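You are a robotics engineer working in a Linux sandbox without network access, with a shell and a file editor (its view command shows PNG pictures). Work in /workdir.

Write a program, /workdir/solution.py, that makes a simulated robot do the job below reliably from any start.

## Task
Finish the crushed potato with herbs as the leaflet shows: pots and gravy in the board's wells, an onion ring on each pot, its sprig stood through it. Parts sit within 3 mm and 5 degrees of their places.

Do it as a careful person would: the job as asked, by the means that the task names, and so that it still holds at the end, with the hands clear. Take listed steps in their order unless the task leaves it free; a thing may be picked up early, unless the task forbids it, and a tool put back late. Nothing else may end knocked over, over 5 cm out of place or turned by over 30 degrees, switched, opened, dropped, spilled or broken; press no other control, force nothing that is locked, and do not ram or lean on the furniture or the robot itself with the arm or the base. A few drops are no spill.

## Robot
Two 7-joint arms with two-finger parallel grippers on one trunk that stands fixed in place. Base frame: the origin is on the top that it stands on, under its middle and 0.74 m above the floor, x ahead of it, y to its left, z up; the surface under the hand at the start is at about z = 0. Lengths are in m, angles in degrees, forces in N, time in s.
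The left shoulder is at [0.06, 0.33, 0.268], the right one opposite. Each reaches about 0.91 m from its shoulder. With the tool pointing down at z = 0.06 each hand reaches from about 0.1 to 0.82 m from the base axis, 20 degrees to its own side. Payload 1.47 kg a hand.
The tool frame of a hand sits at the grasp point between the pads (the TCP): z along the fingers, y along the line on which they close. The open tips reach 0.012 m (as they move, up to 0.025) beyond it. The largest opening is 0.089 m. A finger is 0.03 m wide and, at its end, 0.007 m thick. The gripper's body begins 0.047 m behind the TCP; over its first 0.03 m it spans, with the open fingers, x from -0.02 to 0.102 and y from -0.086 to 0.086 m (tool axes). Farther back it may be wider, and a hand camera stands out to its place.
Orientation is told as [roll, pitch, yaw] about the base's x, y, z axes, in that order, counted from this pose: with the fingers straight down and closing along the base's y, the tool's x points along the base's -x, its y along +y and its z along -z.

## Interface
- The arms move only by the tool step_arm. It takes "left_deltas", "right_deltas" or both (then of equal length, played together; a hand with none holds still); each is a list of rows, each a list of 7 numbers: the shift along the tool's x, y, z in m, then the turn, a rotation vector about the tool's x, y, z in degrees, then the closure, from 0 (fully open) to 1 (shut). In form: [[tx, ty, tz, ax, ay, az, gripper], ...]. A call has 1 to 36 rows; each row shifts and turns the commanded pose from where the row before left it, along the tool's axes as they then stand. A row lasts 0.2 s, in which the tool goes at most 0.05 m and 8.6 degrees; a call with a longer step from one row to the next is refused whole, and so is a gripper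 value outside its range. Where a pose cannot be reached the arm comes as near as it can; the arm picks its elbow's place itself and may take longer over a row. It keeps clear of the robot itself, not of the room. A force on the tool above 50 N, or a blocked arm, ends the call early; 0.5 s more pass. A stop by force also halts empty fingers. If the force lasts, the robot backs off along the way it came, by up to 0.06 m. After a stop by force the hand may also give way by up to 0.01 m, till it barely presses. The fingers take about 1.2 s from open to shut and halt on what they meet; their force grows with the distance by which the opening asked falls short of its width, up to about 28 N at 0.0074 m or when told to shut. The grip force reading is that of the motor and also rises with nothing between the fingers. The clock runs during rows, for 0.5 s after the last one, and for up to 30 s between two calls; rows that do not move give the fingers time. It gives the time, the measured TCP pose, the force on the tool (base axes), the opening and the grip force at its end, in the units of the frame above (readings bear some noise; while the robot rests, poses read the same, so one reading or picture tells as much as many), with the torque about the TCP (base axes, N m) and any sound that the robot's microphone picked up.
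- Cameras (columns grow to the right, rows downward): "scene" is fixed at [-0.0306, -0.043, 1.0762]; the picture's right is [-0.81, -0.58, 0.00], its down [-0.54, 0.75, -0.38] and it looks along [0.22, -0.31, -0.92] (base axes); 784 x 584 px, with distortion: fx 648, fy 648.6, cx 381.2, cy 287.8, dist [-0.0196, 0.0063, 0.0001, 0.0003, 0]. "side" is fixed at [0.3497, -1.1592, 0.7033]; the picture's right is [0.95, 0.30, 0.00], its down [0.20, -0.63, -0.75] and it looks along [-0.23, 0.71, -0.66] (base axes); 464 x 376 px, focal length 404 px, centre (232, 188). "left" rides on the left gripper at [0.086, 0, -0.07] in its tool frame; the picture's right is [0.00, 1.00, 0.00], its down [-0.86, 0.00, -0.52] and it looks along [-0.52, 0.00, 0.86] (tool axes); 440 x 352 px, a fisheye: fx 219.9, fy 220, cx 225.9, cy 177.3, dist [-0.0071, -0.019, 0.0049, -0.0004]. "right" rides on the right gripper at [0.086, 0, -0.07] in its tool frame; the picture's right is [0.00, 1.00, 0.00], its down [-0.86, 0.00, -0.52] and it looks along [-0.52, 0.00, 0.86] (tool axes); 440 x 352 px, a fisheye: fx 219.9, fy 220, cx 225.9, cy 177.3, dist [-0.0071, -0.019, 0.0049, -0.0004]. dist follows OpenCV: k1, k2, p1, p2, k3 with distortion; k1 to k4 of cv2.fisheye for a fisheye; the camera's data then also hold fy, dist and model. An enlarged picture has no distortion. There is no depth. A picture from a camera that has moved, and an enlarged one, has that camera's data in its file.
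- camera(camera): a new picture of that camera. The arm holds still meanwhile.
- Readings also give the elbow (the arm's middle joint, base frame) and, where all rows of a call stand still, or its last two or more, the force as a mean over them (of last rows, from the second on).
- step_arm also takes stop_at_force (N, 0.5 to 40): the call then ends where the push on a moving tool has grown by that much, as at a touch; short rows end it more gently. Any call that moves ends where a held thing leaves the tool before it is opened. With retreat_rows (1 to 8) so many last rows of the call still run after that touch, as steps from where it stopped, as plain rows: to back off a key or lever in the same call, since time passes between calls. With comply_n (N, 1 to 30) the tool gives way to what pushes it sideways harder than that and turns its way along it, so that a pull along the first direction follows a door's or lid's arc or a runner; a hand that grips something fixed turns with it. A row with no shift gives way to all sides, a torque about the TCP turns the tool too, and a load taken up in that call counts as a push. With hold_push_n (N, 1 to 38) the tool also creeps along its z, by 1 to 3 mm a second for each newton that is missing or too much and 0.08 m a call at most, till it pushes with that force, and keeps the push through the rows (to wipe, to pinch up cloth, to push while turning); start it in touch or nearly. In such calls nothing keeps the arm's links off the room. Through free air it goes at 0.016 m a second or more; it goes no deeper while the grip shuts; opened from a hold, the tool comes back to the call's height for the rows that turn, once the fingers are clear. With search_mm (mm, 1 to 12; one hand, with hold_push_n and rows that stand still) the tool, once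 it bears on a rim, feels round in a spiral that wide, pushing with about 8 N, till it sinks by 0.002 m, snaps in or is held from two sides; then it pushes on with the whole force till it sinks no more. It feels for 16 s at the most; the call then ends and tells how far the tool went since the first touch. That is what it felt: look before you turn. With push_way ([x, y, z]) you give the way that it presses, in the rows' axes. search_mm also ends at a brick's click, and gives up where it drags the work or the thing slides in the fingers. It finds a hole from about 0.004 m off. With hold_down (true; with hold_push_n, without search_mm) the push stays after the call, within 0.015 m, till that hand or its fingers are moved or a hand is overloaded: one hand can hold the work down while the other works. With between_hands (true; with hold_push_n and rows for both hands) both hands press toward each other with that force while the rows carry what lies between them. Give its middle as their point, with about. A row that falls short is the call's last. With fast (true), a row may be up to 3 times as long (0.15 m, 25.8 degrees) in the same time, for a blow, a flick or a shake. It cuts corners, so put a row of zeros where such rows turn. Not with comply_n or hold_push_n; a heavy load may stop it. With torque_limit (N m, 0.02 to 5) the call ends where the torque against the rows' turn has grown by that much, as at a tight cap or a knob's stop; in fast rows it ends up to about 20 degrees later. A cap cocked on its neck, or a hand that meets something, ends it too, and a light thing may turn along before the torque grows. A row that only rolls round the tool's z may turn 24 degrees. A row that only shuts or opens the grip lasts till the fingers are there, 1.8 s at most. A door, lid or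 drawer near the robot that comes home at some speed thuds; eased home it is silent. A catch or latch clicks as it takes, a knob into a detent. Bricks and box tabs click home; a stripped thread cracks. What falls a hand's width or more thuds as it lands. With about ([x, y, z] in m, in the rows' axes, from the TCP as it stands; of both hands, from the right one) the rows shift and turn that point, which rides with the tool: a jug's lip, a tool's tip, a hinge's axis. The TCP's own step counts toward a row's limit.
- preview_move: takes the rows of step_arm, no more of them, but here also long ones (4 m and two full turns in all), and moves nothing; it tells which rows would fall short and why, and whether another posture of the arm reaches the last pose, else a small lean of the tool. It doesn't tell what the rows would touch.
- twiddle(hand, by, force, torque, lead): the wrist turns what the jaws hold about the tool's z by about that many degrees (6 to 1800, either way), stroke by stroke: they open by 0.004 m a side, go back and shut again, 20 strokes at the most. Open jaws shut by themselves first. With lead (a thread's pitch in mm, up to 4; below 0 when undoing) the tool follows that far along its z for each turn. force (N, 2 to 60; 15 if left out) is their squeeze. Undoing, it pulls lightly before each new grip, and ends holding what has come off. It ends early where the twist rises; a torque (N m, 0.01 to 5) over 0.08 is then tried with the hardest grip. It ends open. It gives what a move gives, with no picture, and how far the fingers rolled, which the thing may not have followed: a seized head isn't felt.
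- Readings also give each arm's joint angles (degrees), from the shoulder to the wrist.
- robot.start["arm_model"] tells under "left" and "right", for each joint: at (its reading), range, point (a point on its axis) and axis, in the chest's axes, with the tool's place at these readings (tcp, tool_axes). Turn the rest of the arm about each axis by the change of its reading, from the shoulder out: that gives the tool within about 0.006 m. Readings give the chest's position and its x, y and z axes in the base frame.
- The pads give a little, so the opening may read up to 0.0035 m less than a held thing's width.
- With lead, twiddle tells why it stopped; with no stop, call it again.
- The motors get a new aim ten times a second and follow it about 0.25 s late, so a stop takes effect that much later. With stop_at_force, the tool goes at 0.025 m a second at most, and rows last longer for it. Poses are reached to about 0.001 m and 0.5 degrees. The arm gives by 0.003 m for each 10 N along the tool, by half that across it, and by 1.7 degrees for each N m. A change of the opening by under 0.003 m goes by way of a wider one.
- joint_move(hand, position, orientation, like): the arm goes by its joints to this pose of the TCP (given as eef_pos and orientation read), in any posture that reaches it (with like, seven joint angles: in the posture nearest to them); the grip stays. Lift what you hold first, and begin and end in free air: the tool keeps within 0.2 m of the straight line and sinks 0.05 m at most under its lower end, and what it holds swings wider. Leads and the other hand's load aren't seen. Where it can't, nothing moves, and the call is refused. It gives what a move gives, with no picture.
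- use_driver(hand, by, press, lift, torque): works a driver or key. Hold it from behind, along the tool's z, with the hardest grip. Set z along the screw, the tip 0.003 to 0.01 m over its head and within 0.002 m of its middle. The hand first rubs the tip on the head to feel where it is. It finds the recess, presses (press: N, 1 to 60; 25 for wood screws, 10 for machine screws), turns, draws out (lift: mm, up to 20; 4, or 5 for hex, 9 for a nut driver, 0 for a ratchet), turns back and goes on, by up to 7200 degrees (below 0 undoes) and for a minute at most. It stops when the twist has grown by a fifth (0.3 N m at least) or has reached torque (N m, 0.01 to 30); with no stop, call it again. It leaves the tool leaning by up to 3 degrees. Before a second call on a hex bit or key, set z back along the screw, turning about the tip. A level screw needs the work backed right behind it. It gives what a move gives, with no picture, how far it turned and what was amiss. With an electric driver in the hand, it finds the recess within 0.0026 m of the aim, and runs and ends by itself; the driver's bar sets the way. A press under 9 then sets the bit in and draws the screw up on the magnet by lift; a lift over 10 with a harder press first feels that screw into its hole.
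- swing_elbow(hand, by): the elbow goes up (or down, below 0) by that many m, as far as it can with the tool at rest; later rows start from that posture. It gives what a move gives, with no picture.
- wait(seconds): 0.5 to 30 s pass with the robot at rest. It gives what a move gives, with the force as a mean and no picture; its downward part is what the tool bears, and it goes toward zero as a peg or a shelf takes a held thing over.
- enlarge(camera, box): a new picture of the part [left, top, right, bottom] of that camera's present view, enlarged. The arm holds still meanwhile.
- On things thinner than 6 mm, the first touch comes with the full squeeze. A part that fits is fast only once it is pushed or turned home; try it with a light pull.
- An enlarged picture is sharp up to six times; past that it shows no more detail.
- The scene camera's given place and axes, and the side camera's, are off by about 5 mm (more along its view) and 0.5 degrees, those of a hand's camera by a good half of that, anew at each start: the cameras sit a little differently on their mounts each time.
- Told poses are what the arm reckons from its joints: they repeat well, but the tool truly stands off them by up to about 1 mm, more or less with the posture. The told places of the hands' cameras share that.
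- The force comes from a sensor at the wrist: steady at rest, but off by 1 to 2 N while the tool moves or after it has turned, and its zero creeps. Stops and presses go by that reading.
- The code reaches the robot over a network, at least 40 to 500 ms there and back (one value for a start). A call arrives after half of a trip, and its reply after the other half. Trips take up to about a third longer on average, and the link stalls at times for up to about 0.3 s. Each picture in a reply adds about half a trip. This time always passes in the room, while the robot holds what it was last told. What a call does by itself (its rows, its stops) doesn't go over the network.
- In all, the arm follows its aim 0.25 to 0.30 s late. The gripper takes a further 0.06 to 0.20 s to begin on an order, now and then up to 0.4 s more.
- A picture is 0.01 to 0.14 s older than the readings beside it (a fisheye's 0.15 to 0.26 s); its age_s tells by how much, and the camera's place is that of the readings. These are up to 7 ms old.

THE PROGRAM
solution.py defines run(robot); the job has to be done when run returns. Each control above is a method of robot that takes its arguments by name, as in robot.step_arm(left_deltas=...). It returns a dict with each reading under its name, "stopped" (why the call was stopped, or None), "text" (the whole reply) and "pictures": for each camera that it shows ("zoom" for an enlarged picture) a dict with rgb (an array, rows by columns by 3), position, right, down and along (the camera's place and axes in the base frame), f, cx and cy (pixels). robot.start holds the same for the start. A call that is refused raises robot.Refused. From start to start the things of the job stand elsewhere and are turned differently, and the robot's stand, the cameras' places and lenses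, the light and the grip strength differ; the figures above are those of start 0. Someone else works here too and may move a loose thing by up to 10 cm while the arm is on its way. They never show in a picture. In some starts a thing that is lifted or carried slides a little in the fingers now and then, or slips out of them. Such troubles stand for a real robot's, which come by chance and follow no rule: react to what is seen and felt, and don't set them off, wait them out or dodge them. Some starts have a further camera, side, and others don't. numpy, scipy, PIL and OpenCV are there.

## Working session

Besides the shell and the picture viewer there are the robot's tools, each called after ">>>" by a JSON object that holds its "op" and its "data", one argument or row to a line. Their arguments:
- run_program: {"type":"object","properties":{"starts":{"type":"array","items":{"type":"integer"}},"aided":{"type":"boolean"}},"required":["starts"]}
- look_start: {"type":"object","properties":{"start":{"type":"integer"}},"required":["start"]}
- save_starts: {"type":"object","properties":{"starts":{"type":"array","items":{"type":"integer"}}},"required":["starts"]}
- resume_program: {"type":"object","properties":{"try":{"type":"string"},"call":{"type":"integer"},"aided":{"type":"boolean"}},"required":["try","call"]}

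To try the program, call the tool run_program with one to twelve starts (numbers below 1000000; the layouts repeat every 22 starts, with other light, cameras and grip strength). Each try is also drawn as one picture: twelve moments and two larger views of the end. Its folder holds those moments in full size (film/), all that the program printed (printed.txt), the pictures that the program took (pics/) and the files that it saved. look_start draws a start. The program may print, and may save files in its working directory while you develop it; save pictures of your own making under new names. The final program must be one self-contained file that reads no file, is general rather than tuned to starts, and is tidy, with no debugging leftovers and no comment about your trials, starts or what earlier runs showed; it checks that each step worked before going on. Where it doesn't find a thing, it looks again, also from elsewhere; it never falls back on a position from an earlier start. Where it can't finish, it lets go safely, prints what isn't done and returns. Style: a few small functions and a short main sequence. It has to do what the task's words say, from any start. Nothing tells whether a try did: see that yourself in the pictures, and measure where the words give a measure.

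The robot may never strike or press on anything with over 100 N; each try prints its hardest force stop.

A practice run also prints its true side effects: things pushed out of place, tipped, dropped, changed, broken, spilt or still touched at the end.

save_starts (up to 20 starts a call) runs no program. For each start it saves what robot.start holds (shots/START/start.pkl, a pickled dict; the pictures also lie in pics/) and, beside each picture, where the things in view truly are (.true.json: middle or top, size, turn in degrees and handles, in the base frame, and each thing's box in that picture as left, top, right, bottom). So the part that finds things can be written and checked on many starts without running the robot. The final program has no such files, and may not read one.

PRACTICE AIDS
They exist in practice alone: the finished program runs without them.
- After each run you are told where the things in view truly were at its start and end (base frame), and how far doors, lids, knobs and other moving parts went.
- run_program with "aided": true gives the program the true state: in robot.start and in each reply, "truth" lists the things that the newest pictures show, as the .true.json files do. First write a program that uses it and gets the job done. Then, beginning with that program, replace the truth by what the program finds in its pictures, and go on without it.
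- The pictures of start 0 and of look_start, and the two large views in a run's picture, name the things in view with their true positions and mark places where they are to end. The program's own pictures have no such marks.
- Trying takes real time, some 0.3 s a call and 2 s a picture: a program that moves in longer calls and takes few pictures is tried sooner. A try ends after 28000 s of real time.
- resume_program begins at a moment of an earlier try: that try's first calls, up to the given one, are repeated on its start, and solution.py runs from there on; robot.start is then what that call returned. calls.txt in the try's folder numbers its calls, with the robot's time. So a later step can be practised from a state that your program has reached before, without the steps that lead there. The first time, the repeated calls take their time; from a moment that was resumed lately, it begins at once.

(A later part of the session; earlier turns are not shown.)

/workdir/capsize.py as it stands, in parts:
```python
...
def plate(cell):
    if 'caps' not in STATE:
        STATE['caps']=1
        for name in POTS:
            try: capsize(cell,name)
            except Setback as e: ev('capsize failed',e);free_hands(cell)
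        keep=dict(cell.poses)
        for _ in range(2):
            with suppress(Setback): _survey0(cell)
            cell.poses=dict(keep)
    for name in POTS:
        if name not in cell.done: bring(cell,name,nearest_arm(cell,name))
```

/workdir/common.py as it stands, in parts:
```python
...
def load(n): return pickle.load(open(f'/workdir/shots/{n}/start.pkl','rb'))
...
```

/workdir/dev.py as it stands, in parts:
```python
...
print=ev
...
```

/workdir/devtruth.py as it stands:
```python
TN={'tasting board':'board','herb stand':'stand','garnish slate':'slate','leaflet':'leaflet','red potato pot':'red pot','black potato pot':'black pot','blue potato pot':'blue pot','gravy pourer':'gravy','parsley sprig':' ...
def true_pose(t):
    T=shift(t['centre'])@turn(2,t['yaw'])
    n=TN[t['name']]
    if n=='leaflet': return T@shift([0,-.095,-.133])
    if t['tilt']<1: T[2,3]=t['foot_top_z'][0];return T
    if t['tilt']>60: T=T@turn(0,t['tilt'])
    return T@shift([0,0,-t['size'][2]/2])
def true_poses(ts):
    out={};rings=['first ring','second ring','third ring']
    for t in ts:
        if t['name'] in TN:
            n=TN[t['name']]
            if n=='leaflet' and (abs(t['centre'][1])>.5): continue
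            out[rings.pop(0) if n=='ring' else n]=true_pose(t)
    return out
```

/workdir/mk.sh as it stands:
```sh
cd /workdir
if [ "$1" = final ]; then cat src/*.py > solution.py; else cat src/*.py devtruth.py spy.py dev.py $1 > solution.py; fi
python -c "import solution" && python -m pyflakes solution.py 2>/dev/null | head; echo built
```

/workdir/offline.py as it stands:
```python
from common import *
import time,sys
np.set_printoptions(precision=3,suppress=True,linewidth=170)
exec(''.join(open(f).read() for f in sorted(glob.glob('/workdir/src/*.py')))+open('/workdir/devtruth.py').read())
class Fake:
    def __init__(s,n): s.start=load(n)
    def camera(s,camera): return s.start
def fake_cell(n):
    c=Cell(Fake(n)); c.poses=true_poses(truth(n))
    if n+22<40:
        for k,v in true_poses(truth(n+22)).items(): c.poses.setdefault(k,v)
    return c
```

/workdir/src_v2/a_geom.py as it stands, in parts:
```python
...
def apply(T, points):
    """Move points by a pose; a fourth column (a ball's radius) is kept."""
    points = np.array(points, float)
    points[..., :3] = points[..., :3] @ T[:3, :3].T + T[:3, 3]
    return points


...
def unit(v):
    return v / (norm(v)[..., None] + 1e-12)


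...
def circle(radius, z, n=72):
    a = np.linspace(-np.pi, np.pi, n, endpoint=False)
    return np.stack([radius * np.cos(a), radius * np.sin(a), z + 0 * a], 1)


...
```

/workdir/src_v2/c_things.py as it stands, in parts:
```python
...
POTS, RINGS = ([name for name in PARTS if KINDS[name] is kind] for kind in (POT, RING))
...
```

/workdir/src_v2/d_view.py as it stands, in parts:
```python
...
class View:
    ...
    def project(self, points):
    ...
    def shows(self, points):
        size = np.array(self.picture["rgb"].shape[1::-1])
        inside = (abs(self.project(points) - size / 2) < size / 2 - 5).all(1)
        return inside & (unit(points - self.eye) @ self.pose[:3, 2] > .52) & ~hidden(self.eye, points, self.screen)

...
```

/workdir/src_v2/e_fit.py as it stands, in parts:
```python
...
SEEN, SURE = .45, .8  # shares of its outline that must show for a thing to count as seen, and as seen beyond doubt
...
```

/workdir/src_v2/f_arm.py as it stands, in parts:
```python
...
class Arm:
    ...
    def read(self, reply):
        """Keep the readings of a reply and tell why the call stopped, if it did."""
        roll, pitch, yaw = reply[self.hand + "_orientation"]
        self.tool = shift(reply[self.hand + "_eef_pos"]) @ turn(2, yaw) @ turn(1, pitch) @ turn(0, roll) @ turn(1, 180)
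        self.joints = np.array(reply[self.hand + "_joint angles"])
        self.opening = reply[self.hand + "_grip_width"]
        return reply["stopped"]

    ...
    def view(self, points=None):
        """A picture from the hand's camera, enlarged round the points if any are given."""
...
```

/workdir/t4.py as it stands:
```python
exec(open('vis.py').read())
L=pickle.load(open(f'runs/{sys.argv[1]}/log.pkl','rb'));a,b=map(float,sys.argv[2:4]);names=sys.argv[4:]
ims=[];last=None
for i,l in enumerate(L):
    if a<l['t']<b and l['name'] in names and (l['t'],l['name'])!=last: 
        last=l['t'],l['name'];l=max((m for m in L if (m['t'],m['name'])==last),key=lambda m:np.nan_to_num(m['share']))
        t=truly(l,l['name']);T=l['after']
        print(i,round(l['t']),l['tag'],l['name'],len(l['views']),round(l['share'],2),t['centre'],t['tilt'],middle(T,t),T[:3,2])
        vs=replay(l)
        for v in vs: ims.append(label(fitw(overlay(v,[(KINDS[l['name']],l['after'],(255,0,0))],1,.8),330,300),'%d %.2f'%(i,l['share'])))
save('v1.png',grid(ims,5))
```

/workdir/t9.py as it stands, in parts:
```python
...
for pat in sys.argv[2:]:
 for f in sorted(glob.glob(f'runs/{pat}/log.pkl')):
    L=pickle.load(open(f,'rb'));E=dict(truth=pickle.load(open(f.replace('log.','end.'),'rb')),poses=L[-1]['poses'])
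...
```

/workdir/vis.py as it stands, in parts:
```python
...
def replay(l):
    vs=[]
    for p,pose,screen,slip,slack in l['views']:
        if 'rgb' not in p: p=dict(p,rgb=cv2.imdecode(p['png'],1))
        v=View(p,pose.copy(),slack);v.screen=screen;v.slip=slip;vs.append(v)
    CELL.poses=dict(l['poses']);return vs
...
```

>>> {"op": "run_program", "data": {
  "starts": [151,152,153,154],
  "aided": true
}}

```text
start 151: the program ran to its end; ended at 644 s after 244 calls; force stops 0; side effects: none; picture: runs/046_start151/film.png
truly, at the start (base frame, m): tasting board middle [0.277, -0.009, 0.015], turned -90.0 degrees; red potato pot middle [0.343, 0.412, 0.023], turned 4.0 degrees; onion ring middle [0.121, -0.005, 0.006], turned 14.0 degrees; parsley sprig middle [0.184, -0.478, 0.017], turned -117.0 degrees; black potato pot middle [0.16, 0.173, 0.023], turned 5.0 degrees; onion ring middle [0.401, -0.107, 0.006], turned -141.0 degrees; purple basil sprig middle [0.473, -0.373, 0.016], turned -10.0 degrees; blue potato pot middle [0.496, 0.366, 0.023], turned -120.0 degrees; onion ring middle [0.405, -0.175, 0.006], turned -137.0 degrees; rosemary sprig middle [0.341, -0.341, 0.058], turned -77.0 degrees; gravy pourer middle [0.416, 0.158, 0.03], turned 169.0 degrees; leaflet middle [0.612, -0.021, 0.133], turned -88.0 degrees; herb stand middle [0.352, -0.397, 0.014], turned -77.0 degrees; garnish slate middle [0.252, -0.347, 0.003], turned -90.0 degrees
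truly, at the end (base frame, m): tasting board middle [0.277, -0.009, 0.015], turned -90.0 degrees; red potato pot middle [0.277, 0.116, 0.041], turned -63.0 degrees; onion ring middle [0.121, -0.005, 0.006], turned 14.0 degrees; parsley sprig middle [0.184, -0.478, 0.017], turned -117.0 degrees; black potato pot middle [0.277, 0.026, 0.041], turned -5.0 degrees; onion ring middle [0.401, -0.107, 0.006], turned -141.0 degrees; purple basil sprig middle [0.473, -0.373, 0.016], turned -10.0 degrees; blue potato pot middle [0.277, -0.064, 0.041], turned -163.0 degrees; onion ring middle [0.405, -0.175, 0.006], turned -137.0 degrees; rosemary sprig middle [0.341, -0.341, 0.058], turned -77.0 degrees; gravy pourer middle [0.416, 0.158, 0.03], turned 169.0 degrees; sea salt box middle [0.127, -0.835, 0.009], turned -84.0 degrees; gravy stock box middle [0.227, -0.825, 0.009], turned -84.0 degrees; post sleeve middle [0.402, 0.748, 0.101], turned -90.0 degrees; herb rub tin middle [0.327, -0.83, 0.009], turned -90.0 degrees; skewer middle [0.404, 0.833, 0.081], turned -90.0 degrees

start 152: the program ran to its end; ended at 656 s after 224 calls; force stops 0; side effects: none; picture: runs/046_start152/film.png
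truly, at the start (base frame, m): tasting board middle [0.249, -0.322, 0.015], turned -81.0 degrees; red potato pot middle [0.064, -0.116, 0.023], turned 84.0 degrees; onion ring middle [0.216, -0.635, 0.011], turned 12.0 degrees; parsley sprig middle [0.461, -0.728, 0.017], turned -90.0 degrees; black potato pot middle [0.12, -0.017, 0.023], turned -74.0 degrees; onion ring middle [0.4, -0.409, 0.006], turned 24.0 degrees; purple basil sprig middle [0.157, -0.604, 0.016], turned -4.0 degrees; blue potato pot middle [0.399, -0.27, 0.023], turned 82.0 degrees; onion ring middle [0.474, -0.641, 0.006], turned -101.0 degrees; rosemary sprig middle [0.358, -0.593, 0.058], turned -90.0 degrees; gravy pourer middle [0.398, -0.025, 0.03], turned -98.0 degrees; leaflet middle [0.574, -0.341, 0.133], turned -91.0 degrees; garnish slate middle [0.258, -0.647, 0.003], turned -98.0 degrees; herb stand middle [0.357, -0.65, 0.014], turned -90.0 degrees
truly, at the end (base frame, m): tasting board middle [0.249, -0.322, 0.015], turned -81.0 degrees; red potato pot middle [0.23, -0.199, 0.041], turned 95.0 degrees; onion ring middle [0.216, -0.635, 0.011], turned 12.0 degrees; parsley sprig middle [0.461, -0.728, 0.017], turned -90.0 degrees; black potato pot middle [0.243, -0.288, 0.041], turned -106.0 degrees; onion ring middle [0.4, -0.409, 0.006], turned 24.0 degrees; purple basil sprig middle [0.157, -0.604, 0.016], turned -4.0 degrees; blue potato pot middle [0.257, -0.377, 0.041], turned -16.0 degrees; onion ring middle [0.474, -0.641, 0.006], turned -101.0 degrees; rosemary sprig middle [0.358, -0.593, 0.058], turned -90.0 degrees; gravy pourer middle [0.398, -0.025, 0.03], turned -98.0 degrees; garnish slate middle [0.258, -0.647, 0.003], turned -98.0 degrees

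start 153: the program ran to its end; ended at 528 s after 220 calls; force stops 0; side effects: none; picture: runs/046_start153/film.png
truly, at the start (base frame, m): tasting board middle [0.305, 0.208, 0.015], turned 87.0 degrees; red potato pot middle [0.177, 0.46, 0.023], turned 110.0 degrees; onion ring middle [0.156, 0.204, 0.006], turned -60.0 degrees; parsley sprig middle [0.09, 0.094, 0.017], turned -125.0 degrees; black potato pot middle [0.147, 0.58, 0.023], turned -36.0 degrees; onion ring middle [0.14, -0.133, 0.01], turned 23.0 degrees; purple basil sprig middle [0.426, 0.153, 0.016], turned -4.0 degrees; blue potato pot middle [0.442, 0.554, 0.023], turned 4.0 degrees; onion ring middle [0.241, -0.302, 0.006], turned -129.0 degrees; rosemary sprig middle [0.347, -0.027, 0.058], turned -82.0 degrees; gravy pourer middle [0.348, 0.47, 0.03], turned 102.0 degrees; leaflet middle [0.599, 0.175, 0.133], turned -97.0 degrees; herb stand middle [0.354, -0.084, 0.014], turned -82.0 degrees; garnish slate middle [0.192, -0.135, 0.003], turned -68.0 degrees
truly, at the end (base frame, m): tasting board middle [0.305, 0.208, 0.015], turned 87.0 degrees; red potato pot middle [0.299, 0.084, 0.041], turned 89.0 degrees; onion ring middle [0.156, 0.204, 0.006], turned -60.0 degrees; parsley sprig middle [0.09, 0.094, 0.017], turned -125.0 degrees; black potato pot middle [0.303, 0.173, 0.041], turned -146.0 degrees; onion ring middle [0.14, -0.133, 0.01], turned 23.0 degrees; purple basil sprig middle [0.426, 0.153, 0.016], turned -4.0 degrees; blue potato pot middle [0.308, 0.263, 0.041], turned -74.0 degrees; onion ring middle [0.241, -0.302, 0.006], turned -129.0 degrees; rosemary sprig middle [0.347, -0.027, 0.058], turned -82.0 degrees; gravy pourer middle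 [0.348, 0.47, 0.03], turned 102.0 degrees; sea salt box middle [0.127, -0.635, 0.009], turned -84.0 degrees; gravy stock box middle [0.227, -0.625, 0.009], turned -84.0 degrees; herb rub tin middle [0.327, -0.63, 0.009], turned -90.0 degrees

start 154: the program ran to its end; ended at 635 s after 239 calls; force stops 0; side effects: none; picture: runs/046_start154/film.png
truly, at the start (base frame, m): tasting board middle [0.232, -0.28, 0.015], turned -90.0 degrees; red potato pot middle [0.503, 0.053, 0.023], turned -98.0 degrees; onion ring middle [0.135, -0.681, 0.012], turned -45.0 degrees; parsley sprig middle [0.362, -0.359, 0.017], turned 123.0 degrees; black potato pot middle [0.369, -0.035, 0.023], turned -87.0 degrees; onion ring middle [0.3, -0.757, 0.006], turned -36.0 degrees; purple basil sprig middle [0.418, -0.584, 0.016], turned -137.0 degrees; blue potato pot middle [0.256, -0.029, 0.023], turned -78.0 degrees; onion ring middle [0.366, -0.445, 0.006], turned -33.0 degrees; rosemary sprig middle [0.293, -0.531, 0.058], turned -96.0 degrees; gravy pourer middle [0.12, -0.063, 0.03], turned 67.0 degrees; garnish slate middle [0.096, -0.615, 0.003], turned -66.0 degrees; leaflet middle [0.561, -0.276, 0.133], turned -86.0 degrees; herb stand middle [0.286, -0.588, 0.014], turned -96.0 degrees
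truly, at the end (base frame, m): tasting board middle [0.232, -0.28, 0.015], turned -90.0 degrees; red potato pot middle [0.232, -0.154, 0.041], turned -150.0 degrees; onion ring middle [0.135, -0.681, 0.012], turned -45.0 degrees; parsley sprig middle [0.362, -0.359, 0.017], turned 123.0 degrees; black potato pot middle [0.232, -0.245, 0.041], turned -83.0 degrees; onion ring middle [0.3, -0.757, 0.006], turned -36.0 degrees; purple basil sprig middle [0.418, -0.584, 0.016], turned -137.0 degrees; blue potato pot middle [0.232, -0.335, 0.041], turned -159.0 degrees; onion ring middle [0.366, -0.445, 0.006], turned -33.0 degrees; rosemary sprig middle [0.293, -0.531, 0.058], turned -96.0 degrees; gravy pourer middle [0.12, -0.063, 0.03], turned 67.0 degrees; garnish slate middle [0.096, -0.615, 0.003], turned -66.0 degrees; herb stand middle [0.286, -0.588, 0.014], turned -96.0 degrees
```

```bash
cd /workdir && for d in runs/046_*; do echo == $d; grep -E 'TRUE|lay|flip|failed|!!|WRONG|STOP|SOUND|Setback' $d/events.txt | cut -c1-150; done
```

```text
== runs/046_start151
   51 find_all [] WRONG [basil off 18 tilt 90 z 16] cpu 21
   88 lay 3.3983102885960865
  127  !! put no clear way for the left arm
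  127 capsize failed no clear way for the left arm
  147 lay 4.152568895612658
  182  !! put no clear way for the right arm
  182 capsize failed no clear way for the right arm
  218 lay 3.8532827917058836
  252  !! put no clear way for the left arm
  252 capsize failed no clear way for the left arm
== runs/046_start152
   81 lay 4.169219398471851
  104  !! put no clear way for the right arm
  104 capsize failed no clear way for the right arm
  127 lay 3.0378989389268694
  167  !! put no clear way for the right arm
  167 capsize failed no clear way for the right arm
  190 lay 3.603413627924766
  231  !! put no clear way for the right arm
  231 capsize failed no clear way for the right arm
== runs/046_start153
   80 lay 3.481627261968023
   98  !! put no clear way for the left arm
   98 capsize failed no clear way for the left arm
  117 lay 3.799362679676759
  135  !! put no clear way for the left arm
  135 capsize failed no clear way for the left arm
  156 lay 3.3045237457510104
  191  !! put no clear way for the left arm
  191 capsize failed no clear way for the left arm
== runs/046_start154
   84 lay 2.939933279723709
  124  !! put no clear way for the left arm
  124 capsize failed no clear way for the left arm
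  155 lay 2.5799887725556436
  194  !! put no clear way for the right arm
  194 capsize failed no clear way for the right arm
  213 lay 2.808011481606851
  263  !! put no clear way for the left arm
  263 capsize failed no clear way for the left arm
```

```bash
cd /workdir && cat >> capsize.py <<'E'
_route=route
def route(arm,goal,obstacles,level,berth=.02): return _route(arm,goal,obstacles,180 if STATE.get('caps')==1 else level,berth)
E
sed -i "s/        keep=dict(cell.poses)/        keep=dict(cell.poses);STATE['caps']=2/" capsize.py && bash mk.sh capsize.py
```

```text
built
```

>>> {"op": "run_program", "data": {
  "starts": [155,156,157,158],
  "aided": true
}}

```text
start 155: the program ran to its end; ended at 1017 s after 463 calls; force stops 0; side effects: none; picture: runs/047_start155/film.png
truly, at the start (base frame, m): tasting board middle [0.264, -0.305, 0.015], turned -94.0 degrees; red potato pot middle [0.046, -0.129, 0.023], turned -141.0 degrees; onion ring middle [0.431, -0.402, 0.006], turned -88.0 degrees; parsley sprig middle [0.444, -0.698, 0.017], turned 25.0 degrees; black potato pot middle [0.395, -0.218, 0.023], turned -149.0 degrees; onion ring middle [0.422, -0.484, 0.006], turned -33.0 degrees; purple basil sprig middle [0.456, -0.59, 0.016], turned 178.0 degrees; blue potato pot middle [0.409, 0.016, 0.023], turned 59.0 degrees; onion ring middle [0.143, -0.587, 0.006], turned 72.0 degrees; rosemary sprig middle [0.332, -0.591, 0.058], turned -87.0 degrees; gravy pourer middle [0.186, -0.064, 0.03], turned 155.0 degrees; leaflet middle [0.602, -0.399, 0.133], turned -91.0 degrees; herb stand middle [0.334, -0.648, 0.014], turned -87.0 degrees; garnish slate middle [0.252, -0.647, 0.003], turned -90.0 degrees
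truly, at the end (base frame, m): tasting board middle [0.264, -0.305, 0.015], turned -94.0 degrees; red potato pot middle [0.272, -0.181, 0.041], turned 178.0 degrees; onion ring middle [0.431, -0.402, 0.006], turned -88.0 degrees; parsley sprig middle [0.444, -0.698, 0.017], turned 25.0 degrees; black potato pot middle [0.267, -0.27, 0.041], turned 4.0 degrees; onion ring middle [0.422, -0.484, 0.006], turned -33.0 degrees; purple basil sprig middle [0.456, -0.59, 0.016], turned 178.0 degrees; blue potato pot middle [0.26, -0.359, 0.041], turned 161.0 degrees; onion ring middle [0.143, -0.587, 0.006], turned 72.0 degrees; rosemary sprig middle [0.332, -0.591, 0.058], turned -87.0 degrees; gravy pourer middle [0.186, -0.064, 0.03], turned 155.0 degrees; garnish slate middle [0.252, -0.647, 0.003], turned -90.0 degrees; steel cross middle [0.274, 0.575, 0.009], turned -82.0 degrees; herb stand middle [0.334, -0.648, 0.014], turned -87.0 degrees

start 156: the program ran to its end; ended at 1857 s after 730 calls; force stops 0; side effects: none; picture: runs/047_start156/film.png
truly, at the start (base frame, m): tasting board middle [0.262, 0.008, 0.015], turned -91.0 degrees; red potato pot middle [0.423, 0.064, 0.023], turned 79.0 degrees; onion ring middle [0.11, -0.22, 0.006], turned -119.0 degrees; parsley sprig middle [0.169, -0.405, 0.017], turned -13.0 degrees; black potato pot middle [0.336, 0.252, 0.023], turned -64.0 degrees; onion ring middle [0.298, -0.544, 0.006], turned 86.0 degrees; purple basil sprig middle [0.399, -0.156, 0.016], turned 134.0 degrees; blue potato pot middle [0.213, 0.301, 0.023], turned -70.0 degrees; onion ring middle [0.273, -0.352, 0.012], turned 81.0 degrees; rosemary sprig middle [0.385, -0.309, 0.058], turned -90.0 degrees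; gravy pourer middle [0.148, 0.084, 0.03], turned -14.0 degrees; leaflet middle [0.583, -0.028, 0.133], turned -94.0 degrees; herb stand middle [0.385, -0.366, 0.014], turned -90.0 degrees; garnish slate middle [0.267, -0.361, 0.003], turned -94.0 degrees
truly, at the end (base frame, m):

start 157: the program ran to its end; ended at 1031 s after 410 calls; force stops 0; side effects: none; picture: runs/047_start157/film.png
truly, at the start (base frame, m): tasting board middle [0.257, 0.05, 0.015], turned -88.0 degrees; red potato pot middle [0.21, 0.385, 0.023], turned 19.0 degrees; onion ring middle [0.168, -0.311, 0.011], turned -63.0 degrees; parsley sprig middle [0.461, -0.103, 0.017], turned -176.0 degrees; black potato pot middle [0.403, 0.166, 0.023], turned -97.0 degrees; onion ring middle [0.389, -0.033, 0.006], turned 86.0 degrees; purple basil sprig middle [0.116, -0.183, 0.016], turned -149.0 degrees; blue potato pot middle [0.408, 0.041, 0.023], turned 63.0 degrees; onion ring middle [0.451, -0.404, 0.006], turned 166.0 degrees; rosemary sprig middle [0.358, -0.193, 0.058], turned -90.0 degrees; gravy pourer middle [0.302, 0.368, 0.03], turned -47.0 degrees; herb stand middle [0.357, -0.25, 0.014], turned -90.0 degrees; leaflet middle [0.577, 0.17, 0.133], turned -88.0 degrees; garnish slate middle [0.225, -0.258, 0.003], turned -105.0 degrees
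truly, at the end (base frame, m): tasting board middle [0.256, 0.05, 0.015], turned -88.0 degrees; red potato pot middle [0.25, 0.174, 0.041], turned -63.0 degrees; onion ring middle [0.168, -0.311, 0.011], turned -63.0 degrees; parsley sprig middle [0.461, -0.103, 0.017], turned -176.0 degrees; black potato pot middle [0.255, 0.086, 0.041], turned 53.0 degrees; onion ring middle [0.389, -0.033, 0.006], turned 86.0 degrees; purple basil sprig middle [0.116, -0.183, 0.016], turned -149.0 degrees; blue potato pot middle [0.257, -0.004, 0.041], turned -58.0 degrees; onion ring middle [0.451, -0.404, 0.006], turned 166.0 degrees; rosemary sprig middle [0.358, -0.193, 0.058], turned -89.0 degrees; gravy pourer middle [0.302, 0.368, 0.03], turned -47.0 degrees; sea salt box middle [0.127, -0.735, 0.009], turned -84.0 degrees; gravy stock box middle [0.227, -0.725, 0.009], turned -84.0 degrees; herb rub tin middle [0.327, -0.73, 0.009], turned -90.0 degrees; post sleeve middle [0.402, 0.848, 0.101], turned -90.0 degrees

start 158: the program ran to its end; ended at 1160 s after 512 calls; force stops 0; side effects: none; picture: runs/047_start158/film.png
truly, at the start (base frame, m): tasting board middle [0.345, 0.156, 0.015], turned -96.0 degrees; red potato pot middle [0.191, 0.307, 0.023], turned 91.0 degrees; onion ring middle [0.227, -0.07, 0.012], turned -115.0 degrees; parsley sprig middle [0.152, -0.167, 0.017], turned -19.0 degrees; black potato pot middle [0.344, 0.395, 0.023], turned -91.0 degrees; onion ring middle [0.309, -0.306, 0.006], turned -55.0 degrees; purple basil sprig middle [0.2, 0.045, 0.016], turned -142.0 degrees; blue potato pot middle [0.207, 0.144, 0.023], turned 110.0 degrees; onion ring middle [0.119, -0.036, 0.006], turned -101.0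 degrees; rosemary sprig middle [0.396, -0.097, 0.058], turned -103.0 degrees; gravy pourer middle [0.214, 0.479, 0.03], turned -122.0 degrees; leaflet middle [0.572, 0.13, 0.133], turned -97.0 degrees; herb stand middle [0.383, -0.152, 0.014], turned -103.0 degrees; garnish slate middle [0.252, -0.147, 0.003], turned -90.0 degrees
truly, at the end (base frame, m): tasting board middle [0.345, 0.156, 0.015], turned -95.0 degrees; red potato pot middle [0.356, 0.281, 0.041], turned -170.0 degrees; onion ring middle [0.227, -0.07, 0.012], turned -115.0 degrees; parsley sprig middle [0.152, -0.167, 0.017], turned -19.0 degrees; black potato pot middle [0.347, 0.191, 0.041], turned -28.0 degrees; onion ring middle [0.309, -0.306, 0.006], turned -55.0 degrees; purple basil sprig middle [0.2, 0.045, 0.016], turned -142.0 degrees; blue potato pot middle [0.34, 0.101, 0.041], turned -149.0 degrees; onion ring middle [0.119, -0.036, 0.006], turned -101.0 degrees; rosemary sprig middle [0.396, -0.097, 0.058], turned -103.0 degrees; gravy pourer middle [0.214, 0.479, 0.03], turned -122.0 degrees; sea salt box middle [0.127, -0.635, 0.009], turned -84.0 degrees; gravy stock box middle [0.227, -0.625, 0.009], turned -84.0 degrees; herb rub tin middle [0.327, -0.63, 0.009], turned -90.0 degrees
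```

```bash
cd /workdir && for d in runs/047_*; do echo == $d; grep -E 'TRUE|lay|flip|failed|!!|WRONG|STOP|SOUND|Setback' $d/events.txt | cut -c1-150; done
```

```text
== runs/047_start155
   42 find_all [] WRONG [parsley off 18 tilt 90 z 17] cpu 17
   67 lay 4.31745707700249
  128 TRUE red pot [0.449 -0.097 0.028] 91
  137 flip 6.265130262499644
  185  STOP 185.0 stopped left hand: the held thing left the tool; the commanded pose is now the measured one
  185  !! put stopped left hand: the held thing left the tool; the commanded pose is now the measured one
  185 capsize failed stopped left hand: the held thing left the tool; the commanded pose is now the measured one
  210 lay 3.7521049123644223
  269  !! lower the right arm fell short
  269  !! put the right arm fell short
  269 capsize failed the right arm fell short
  296 lay 4.637417085830269
  364 TRUE blue pot [0.41 -0.207 0.028] 90
  373 flip 7.723149955871205
  444  !! lower the left arm fell short
  444  !! put the left arm fell short
  444 capsize failed the left arm fell short
  488 find_all [] WRONG [blue pot off 33 tilt 90 z 28 parsley off 18 tilt 90 z 17 basil off 16 tilt 90 z 16] cpu 16
  544 find_all [] WRONG [blue pot off 37 tilt 90 z 28 basil off 19 tilt 90 z 16] cpu 12
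  566  !! inspect the red pot is not where it was
  566 Setback: the red pot is not where it was
  627 find_all [] WRONG [blue pot off 27 tilt 90 z 28] cpu 12
  862  !! inspect the blue pot is not where it was
  862 Setback: the blue pot is not where it was
== runs/047_start156
   89 lay 2.299586539977451
  146 TRUE red pot [0.448 0.335 0.028] 90
  156  !! inspect the red pot is not where it was
  267 flip 6.077601972659717
  349 TRUE red pot [0.439 0.338 0.023] 0
  355 lay 2.8951424183679264
  393 TRUE black pot [0.416 0.061 0.028] 90
  403 flip 7.89582658578944
  452  STOP 452.0 stopped in row 4 left hand: the held thing left the tool; the commanded pose is now the measured one
  452  !! pick the black pot has slipped
  452 capsize failed the black pot has slipped
  463 lay 4.374083003506339
  516 TRUE blue pot [0.405 0.224 0.028] 90
  524 flip 4.188706653812761
  600 TRUE blue pot [0.29 0.309 0.023] 179
  907  !! put the red pot does not go down into its place
  907 Setback: the red pot does not go down into its place
  964 find_all [] WRONG [red pot off 275 tilt 0 z 23] cpu 13
  992  !! inspect the red pot is not where it was
  992 Setback: the red pot is not where it was
 1048 find_all [] WRONG [red pot off 270 tilt 0 z 23] cpu 14
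 1356  !! inspect the blue pot is not where it was
 1356 Setback: the blue pot is not where it was
 1416 find_all [] WRONG [red pot off 270 tilt 0 z 23 black pot off 156 tilt 0 z 23] cpu 14
 1447  !! inspect the blue pot is not where it was
 1447 Setback: the blue pot is not where it was
 1508 find_all [] WRONG [red pot off 269 tilt 0 z 23 black pot off 156 tilt 0 z 23 parsley off 27 tilt 90 z 17] cpu 12
 1536  !! inspect the blue pot is not where it was
 1536 Setback: the blue pot is not where it was
 1596 find_all [] WRONG [red pot off 270 tilt 0 z 23 black pot off 156 tilt 0 z 23] cpu 11
 1622  !! inspect the blue pot is not where it was
 1622 Setback: the blue pot is not where it was
 1690 find_all [] WRONG [red pot off 270 tilt 0 z 23 black pot off 156 tilt 0 z 23] cpu 13
 1721  !! inspect the blue pot is not where it was
 1721 Setback: the blue pot is not where it was
 1787 find_all [] WRONG [red pot off 270 tilt 0 z 23 black pot off 156 tilt 0 z 23] cpu 17
 1823  !! inspect the blue pot is not where it was
 1823 Setback: the blue pot is not where it was
 1823 Setback: enough
 1823 Setback: enough
 1823 Setback: enough
 1823 Setback: enough
 1823 Setback: enough
 1823 Setback: enough
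 1823 Setback: enough
 1823 Setback: enough
== runs/047_start157
   48 find_all [] WRONG [basil off 24 tilt 90 z 16] cpu 20
   82 lay 4.708812186871915
  131 TRUE red pot [0.385 0.293 0.028] 90
  139 flip 4.743959894203318
  229 TRUE red pot [0.38 0.469 0.023] 0
  238 lay 3.627608319364982
  279 TRUE black pot [0.419 0.14 0.028] 90
  290 flip inf
  290  !! pick the black pot is out of reach
  290 capsize failed the black pot is out of reach
  326 lay 4.248960567024916
  398 TRUE blue pot [0.412 0.058 0.028] 90
  406 flip inf
  406  !! pick the blue pot is out of reach
  406 capsize failed the blue pot is out of reach
  479 find_all [] WRONG [basil off 25 tilt 90 z 16] cpu 21
  543 find_all [] WRONG [basil off 24 tilt 90 z 16] cpu 15
  768  !! pick the black pot is out of reach
  768 Setback: the black pot is out of reach
  827 find_all [] WRONG [basil off 24 tilt 90 z 16] cpu 12
== runs/047_start158
   76 lay 4.7780421052919975
  116 TRUE red pot [0.475 0.449 0.028] 90
  124 flip 5.024425175892163
  188 TRUE red pot [0.469 0.474 0.023] 180
  196 lay 4.2982859145180745
  264 TRUE black pot [0.149 0.538 0.028] 90
  274 flip 8.978552108195318
  339 TRUE black pot [0.14 0.533 0.023] 179
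  346 lay 3.989551800470595
  410 TRUE blue pot [0.207 0.144 0.023] 0
  416 flip 4.372080831874622
  489 TRUE blue pot [0.207 0.144 0.023] 0
  524 find_all [] WRONG [blue pot off 211 tilt 0 z 23 basil off 14 tilt 90 z 16] cpu 14
  578 find_all [] WRONG [blue pot off 211 tilt 0 z 23 parsley off 18 tilt 90 z 17 basil off 16 tilt 90 z 16] cpu 14
```

```bash
cd /workdir; awk '$1>590 && $1<1420' runs/047_start156/events.txt | cut -c1-150 | sed 's/ cpu.*//'; echo; awk '$1>480' runs/047_start158/events.txt | cut -c1-150| sed 's/ cpu.*//' | grep -v -E ' (put|lower True|pick)'
```

```text
  597 lower True 1.5
  600 put
  600 TRUE blue pot [0.29 0.309 0.023] 179
  638 find_all []  []
  692 find_all []  []
  724 inspect left red pot at [0.439 0.337 0.046] lean 180 | err [ 0.1 -0.9 0.9] tilt 0.0 share 0.26
  724 choose_move red pot left 6.5 False
  772 pick red pot 0.0557
  787 lower True 1.3
  790 put
  795 inspect left red pot at [0.425 0.216 0.028] lean 89 | err [ -25.9 -140.9 4.9] tilt 0.0 share 0.20
  795 choose_move red pot right 2.3 True
  843 pick red pot 0.0557
  852 sight_in_hand True at [0.266 0.135 0.087] lean 1 | err [-173. -203.2 86.6] tilt 0.0 share 0.50
  867 lower False 12.4
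  881  posture differs [ 38. -72. 12. 112. -3. 144. 108.] [ 89. -63. 10. 112. 6. 143. 165.]
  881 sight_in_hand False at [0.266 0.136 0.084] lean 1 | err [-172.9 -202.3 83.9] tilt 0.0 share 0.57
  889 sight_in_hand False_ at [0.266 0.136 0.084] lean 1 | err [-172.9 -202.3 83.9] tilt 0.0 share 0.35
  905 lower False 12.7
  907  !! put the red pot does not go down into its place
  907 Setback: the red pot does not go down into its place
  964 find_all [] WRONG [red pot off 275 tilt 0 z 23]
  992  !! inspect the red pot is not where it was
  992 Setback: the red pot is not where it was
 1048 find_all [] WRONG [red pot off 270 tilt 0 z 23]
 1078 inspect left red pot at [0.263 0.13 0.066] lean 179 | err [-176.4 -208.2 20.9] tilt 0.0 share 0.32
 1078 choose_move red pot right 9.8 False
 1137 pick red pot 0.0559
 1156 lower True 3.5
 1159 put
 1165 inspect right red pot at [ 0.402 -0.07 0.029] lean 91 | err [ -26. -388.7 6. ] tilt 0.0 share 0.19
 1165 choose_move red pot left 5.7 True
 1222 pick red pot 0.0552
 1255 sight_in_hand True at [0.264 0.131 0.086] lean 2 | err [-174.2 -206.4 85.6] tilt 0.0 share 0.60
 1262 lower True 4.3
 1265 put
 1281 inspect left red pot seat [-0.3 -0.5 -1.8] lean 0.2 yaw -0.4 | err [-174.8 -204.6 14.6] tilt 0.0 share 0.43
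 1301 inspect left black pot at [0.417 0.057 0. ] lean 0 | err [-0.2 -0.6 -0.5] tilt 0.0 share 0.76
 1301 choose_move black pot left 0.5 True
 1319 pick black pot 0.0547
 1322 sight_in_hand True at [0.262 0.043 0.086] lean 1 | err [-154.9 -14.5 85.4] tilt 0.0 share 0.68
 1330 lower True 1.5
 1334 put
 1339 inspect left black pot seat [ 0.3 -0.3 0.6] lean 0.2 yaw -75.1 | err [-155.1 -15.6 17.2] tilt 0.0 share 0.70
 1356  !! inspect the blue pot is not where it was
 1356 Setback: the blue pot is not where it was
 1416 find_all [] WRONG [red pot off 270 tilt 0 z 23 black pot off 156 tilt 0 z 23]

  489 TRUE blue pot [0.207 0.144 0.023] 0
  524 find_all [] WRONG [blue pot off 211 tilt 0 z 23 basil off 14 tilt 90 z 16]
  578 find_all [] WRONG [blue pot off 211 tilt 0 z 23 parsley off 18 tilt 90 z 17 basil off 16 tilt 90 z 16]
  606 inspect left red pot at [0.47 0.475 0.045] lean 178 | err [ 0.9 0.3 -0.8] tilt 180.0 share 0.21
  606 choose_move red pot left 7.4 False
  671 inspect left red pot at [0.49 0.499 0.028] lean 91 | err [9.4 5.4 4.6] tilt 180.0 share 0.29
  671 choose_move red pot left 4.6 True
  713  posture differs [-37. -9. 22. 159. 1. -7. 26.] [-37. -9. 27. 158. 20. -7. 11.]
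  719 sight_in_hand True at [0.354 0.283 0.085] lean 8 | err [-112.6 -193.1 83.9] tilt 180.0 share 0.46
  736 inspect left red pot seat [ 0.1 -0.5 0.9] lean 0.2 yaw -134.5 | err [-113.1 -193.8 16.5] tilt 180.0 share 0.72
  751 inspect left black pot at [0.142 0.535 0.045] lean 176 | err [ 0.8 0.7 -0.6] tilt 179.0 share 0.18
  751 choose_move black pot left 9.4 False
  827 inspect left black pot at [0.473 0.446 0.028] lean 91 | err [ 1.3 -1.4 -0.2] tilt 90.0 share 0.61
  827 choose_move black pot left 3.8 True
  871 sight_in_hand True at [0.347 0.191 0.084] lean 2 | err [ 0.5 -1.1 -1.2] tilt 1.0 share 0.59
  885 lower False 13.4
  906 sight_in_hand False_ at [0.347 0.191 0.084] lean 2 | err [ 1.9 -1.4 -0.4] tilt 1.0 share 0.42
  917 sight_in_hand True at [0.346 0.192 0.083] lean 1 | err [ 0.8 0.1 -1.3] tilt 1.0 share 0.48
  939 inspect left black pot seat [-0.2 -1. 0.2] lean 0.2 yaw -127.0 | err [ 0.6 -0.6 -1.8] tilt 0.0 share 0.80
  956 inspect left blue pot at [0.233 0.354 0.047] lean 180 | err [ 0.6 -0.4 1.1] tilt 0.0 share 0.33
  956 choose_move blue pot left 10.2 False
 1026 inspect left blue pot at [0.343 0.428 0.028] lean 92 | err [ 1.2 -1.3 -0.5] tilt 91.0 share 0.19
 1026 choose_move blue pot left 3.7 False
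 1086 inspect left blue pot at [ 0.471 0.534 -0. ] lean 0 | err [ 0.5 -0.3 -0.5] tilt 0.0 share 0.78
 1086 choose_move blue pot left 0.3 True
 1125 sight_in_hand True at [0.341 0.099 0.085] lean 0 | err [-0. -0.5 -0.3] tilt 0.0 share 0.67
 1139 inspect left blue pot seat [-0. 0. 0.1] lean 0.2 yaw 75.6 | err [-0.2 -0.3 -1.7] tilt 0.0 share 0.71
 1160 Not done: gravy first ring second ring third ring basil parsley rosemary
```

```bash
cd /workdir && python t4.py 047_start156 700 1360 'red pot' 'blue pot' | cut -c1-150
```

```text
108 724 gauge_round red pot 2 0.7 [0.439, 0.338, 0.023] 0 [0.438 0.337 0.023] [ 0.051  0.024 -0.998]
126 761 recheck red pot 1 0.55 [0.439, 0.338, 0.023] 0 [0.439 0.337 0.024] [-0.003  0.003 -1.   ]
127 795 gauge_round red pot 2 0.77 [0.439, 0.338, 0.023] 0 [0.413 0.197 0.028] [-0.508 -0.861  0.016]
151 833 recheck red pot 1 0.68 [0.439, 0.338, 0.023] 0 [0.413 0.197 0.028] [-0.507 -0.862  0.012]
153 852 sight_in_hand red pot 1 0.5 [0.439, 0.338, 0.023] 0 [0.266 0.135 0.11 ] [-0.015 -0.004  1.   ]
155 881 sight_in_hand red pot 1 0.57 [0.439, 0.338, 0.023] 0 [0.266 0.136 0.107] [-0.014 -0.002  1.   ]
159 889 sight_in_hand red pot 3 0.35 [0.439, 0.338, 0.023] 0 [0.266 0.136 0.107] [-0.014 -0.002  1.   ]
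160 992 gauge_round red pot 2 0.34 [0.439, 0.338, 0.023] 0 [0.263 0.129 0.054] [-1.  0.  0.]
184 1078 gauge_round red pot 2 0.53 [0.439, 0.338, 0.023] 0 [0.264 0.133 0.04 ] [-0.068 -0.043 -0.997]
202 1127 recheck red pot 1 0.4 [0.439, 0.338, 0.023] 0 [0.263 0.13  0.044] [-0.005  0.01  -1.   ]
203 1165 gauge_round red pot 2 0.63 [0.439, 0.338, 0.023] 0 [ 0.413 -0.051  0.029] [ 0.511  0.859 -0.02 ]
227 1212 recheck red pot 1 0.42 [0.439, 0.338, 0.023] 0 [ 0.413 -0.051  0.029] [ 0.511  0.859 -0.02 ]
231 1255 sight_in_hand red pot 2 0.6 [0.439, 0.338, 0.023] 0 [0.265 0.132 0.109] [0.017 0.021 1.   ]
233 1281 gauge_round red pot 2 0.53 [0.439, 0.338, 0.023] 0 [0.264 0.133 0.038] [0.019 0.015 1.   ]
278 1356 gauge_round blue pot 2 0.24 [0.29, 0.309, 0.023] 179 [0.288 0.309 0.028] [-0.966  0.259  0.   ]
```

View /workdir/v1.png

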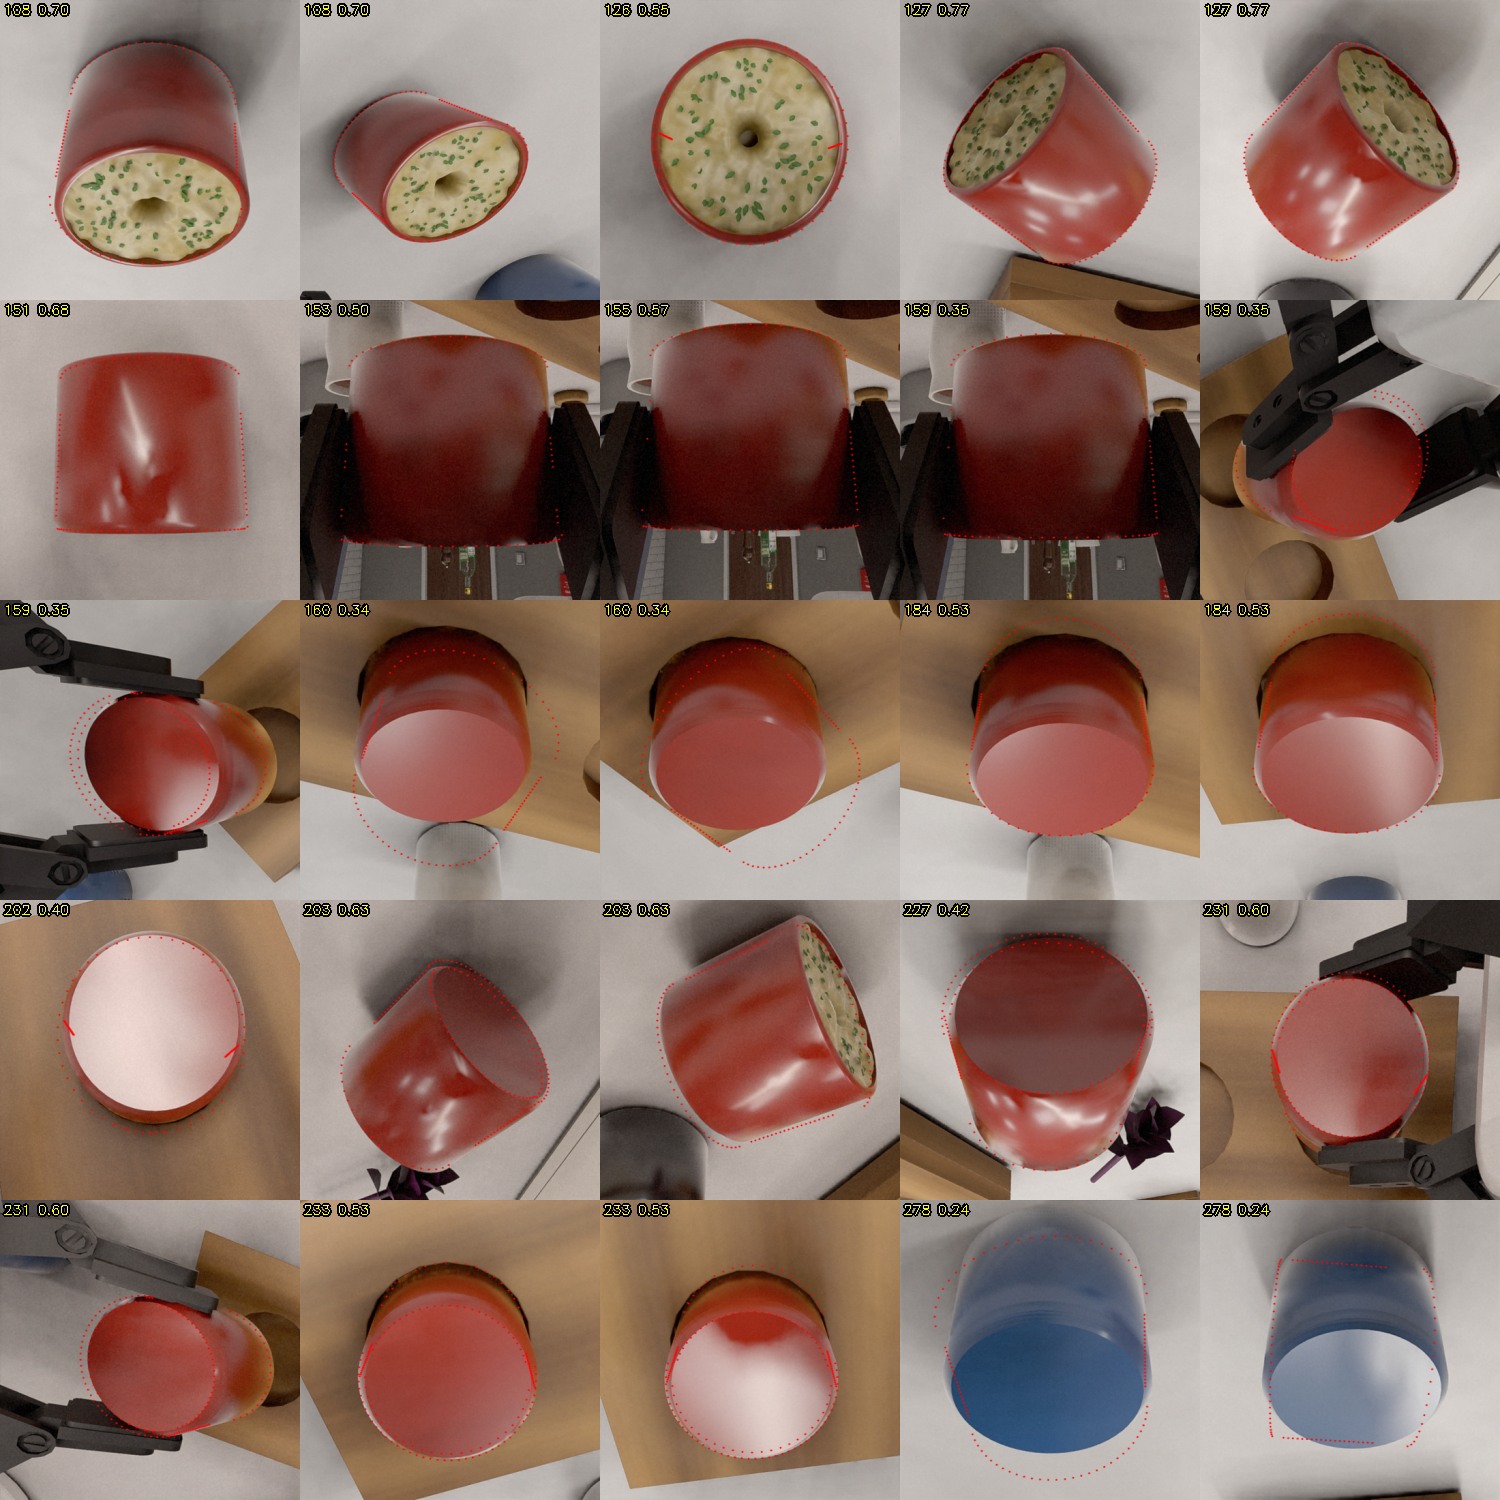

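```bash
cd /workdir && cat > t.py <<'E'
exec(open('vis.py').read())
def fl(view,pose):
    e=apply(np.linalg.inv(pose),view.eye)-.0225*Z;f=unit(e)[2]
    P=apply(pose,np.vstack([circle(r,.043*(f>0)) for r in np.arange(.008,.024,.001)]));P=P[view.shows(P)]
    r,g,b=view.picture['rgb'][tuple(view.project(P).astype(int).T[::-1])].T+10.
    x=g/np.maximum(r,b)
    return f,(x>1.1*np.median(x)).mean(),((x>1.1*np.median(x))&(x>1)).mean(),(x>1.08).mean()
for pat in sys.argv[1:]:
  for f in sorted(glob.glob(f'runs/{pat}/log.pkl')):
    L=pickle.load(open(f,'rb'));seen=set();out=[]
    for l in L:
        k=l['t'],l['name']
        if l['tag']=='gauge_round' and l['name'] in POTS and k not in seen:
            seen.add(k);l=max((m for m in L if (m['t'],m['name'])==k),key=lambda m:np.nan_to_num(m['share']))
            if l['share']>SEEN: out.append((l['name'][:3],round(l['t']),np.array([fl(v,l['after']) for v in replay(l)])))
    if '047' in f:
        print(f)
        for n,t,a in out: print('  ',n,t,(100*a).round().astype(int).tolist())
    else:
        A=np.array([a.mean(0) for *_,a in out]);print(f[5:17],(100*A.min(0)).round(1),(100*np.median(A,0)).round(1),out[A[:,2].argmin()][:2])
E
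python t.py '043_*' '045_*' '041_*' > o1.txt & python t.py '047_start156' '047_start158' > o2.txt; wait; cat o1.txt o2.txt
```

```text
043_start135 [79.7 10.   0.9  0.7] [91.4 10.5  8.1  6.3] ('bla', 986)
043_start136 [79.8 10.6  1.1  1. ] [91.3 21.3  7.5  5.9] ('bla', 894)
043_start137 [81.2  8.9  0.9  0.5] [91.  10.   7.7  5.2] ('bla', 872)
043_start138 [79.7  9.2  1.6  1.1] [91.  10.6  9.   6. ] ('bla', 1228)
043_start139 [76.5  9.6  2.   1.4] [91.5 10.4  8.1  5.1] ('bla', 1207)
043_start140 [-7.8  2.7  1.   0.7] [91.5 10.5  7.4  5.6] ('bla', 208)
043_start141 [87.5  9.6  1.   0.5] [91.8 10.6  7.9  5.6] ('bla', 796)
043_start142 [79.7 11.   1.5  1.1] [91.9 12.   9.7  7.5] ('bla', 1067)
045_start143 [79.7  9.1  1.4  1. ] [91.  10.5  7.7  5.3] ('bla', 1123)
045_start144 [78.1 10.8  1.9  1.5] [91.5 11.6  9.3  7.3] ('bla', 768)
045_start145 [82.5  8.7  1.6  0.7] [91.3 10.7  7.2  5.6] ('bla', 887)
045_start146 [78.6 10.   1.3  1. ] [91.3 11.1  9.5  7.2] ('bla', 1038)
045_start147 [83.4 10.   0.8  0.5] [90.9 10.9  7.9  6. ] ('bla', 824)
045_start148 [83.5  9.7  1.9  1.4] [90.9 10.8  9.2  6.9] ('bla', 1042)
045_start149 [84.2  9.4  6.6  4.8] [91.  10.2  7.4  5.1] ('red', 123)
045_start150 [86.6  9.9  1.5  1.1] [91.9 11.5 10.2  7.9] ('bla', 846)
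041_start123 [79.5  9.4  2.   1.8] [91.2 11.7 10.8  8.7] ('bla', 1218)
041_start128 [80.3 10.1  1.2  0.9] [91.4 11.   7.9  6.5] ('bla', 1115)
041_start129 [83.5  9.4  0.9  0.7] [91.1 10.6  7.4  5.5] ('bla', 1086)
041_start130 [88.   9.3  7.4  4.5] [91.5 10.2  8.3  5.8] ('bla', 312)
041_start131 [80.  10.8  1.8  1.2] [92.  11.2 10.   8.1] ('bla', 877)
041_start132 [79.2  9.   1.1  0.8] [91.3 18.3  7.7  5.6] ('bla', 1069)
041_start133 [87.3  8.8  1.5  1. ] [91.5 10.2  9.2  5.9] ('bla', 1325)
041_start134 [83.5 10.   2.1  1.3] [91.5 10.5  9.   6.6] ('bla', 1009)
runs/047_start156/log.pkl
   red 89 [[92, 12, 11, 9], [92, 11, 11, 9]]
   red 267 [[15, 30, 0, 0], [38, 6, 2, 1]]
   bla 355 [[92, 11, 10, 8], [92, 11, 10, 8]]
   bla 403 [[18, 0, 0, 0], [-50, 0, 0, 0]]
   blu 463 [[92, 12, 10, 7], [91, 11, 11, 9]]
   blu 524 [[-64, 1, 0, 0], [51, 7, 3, 2]]
   red 724 [[-68, 12, 11, 8], [-70, 10, 10, 7]]
   red 795 [[-49, 10, 7, 5], [-48, 10, 7, 4]]
   red 1078 [[-78, 33, 0, 0], [-69, 39, 0, 0]]
   red 1165 [[50, 39, 0, 0], [-35, 8, 4, 2]]
   red 1281 [[93, 32, 0, 0], [91, 0, 0, 0]]
   bla 1301 [[91, 10, 9, 7], [91, 11, 10, 8]]
   bla 1339 [[93, 11, 10, 7], [92, 10, 10, 8]]
runs/047_start158/log.pkl
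   red 76 [[91, 10, 6, 3], [93, 9, 6, 4]]
   red 124 [[-49, 46, 0, 0], [-50, 37, 0, 0]]
   bla 196 [[91, 10, 7, 5], [91, 10, 7, 6]]
   bla 274 [[-65, 1, 0, 0], [-52, 0, 0, 0]]
   blu 346 [[92, 10, 7, 5], [92, 9, 6, 4]]
   blu 416 [[-63, 9, 3, 2], [-50, 6, 1, 0]]
   red 606 [[-70, 39, 0, 0], [-76, 32, 0, 0]]
   red 671 [[-63, 30, 0, 0], [38, 7, 3, 2]]
   red 736 [[91, 11, 8, 7], [92, 11, 8, 6]]
   bla 751 [[-74, 0, 0, 0], [-71, 0, 0, 0]]
   bla 827 [[-7, 7, 1, 0], [-33, 0, 0, 0]]
   bla 939 [[92, 10, 7, 6], [92, 10, 7, 5]]
   blu 956 [[-72, 12, 7, 5], [-71, 10, 7, 4]]
   blu 1026 [[60, 12, 5, 4], [-17, 0, 0, 0]]
   blu 1086 [[92, 11, 8, 6], [92, 11, 7, 5]]
   blu 1139 [[92, 10, 7, 5], [92, 11, 7, 5]]
```

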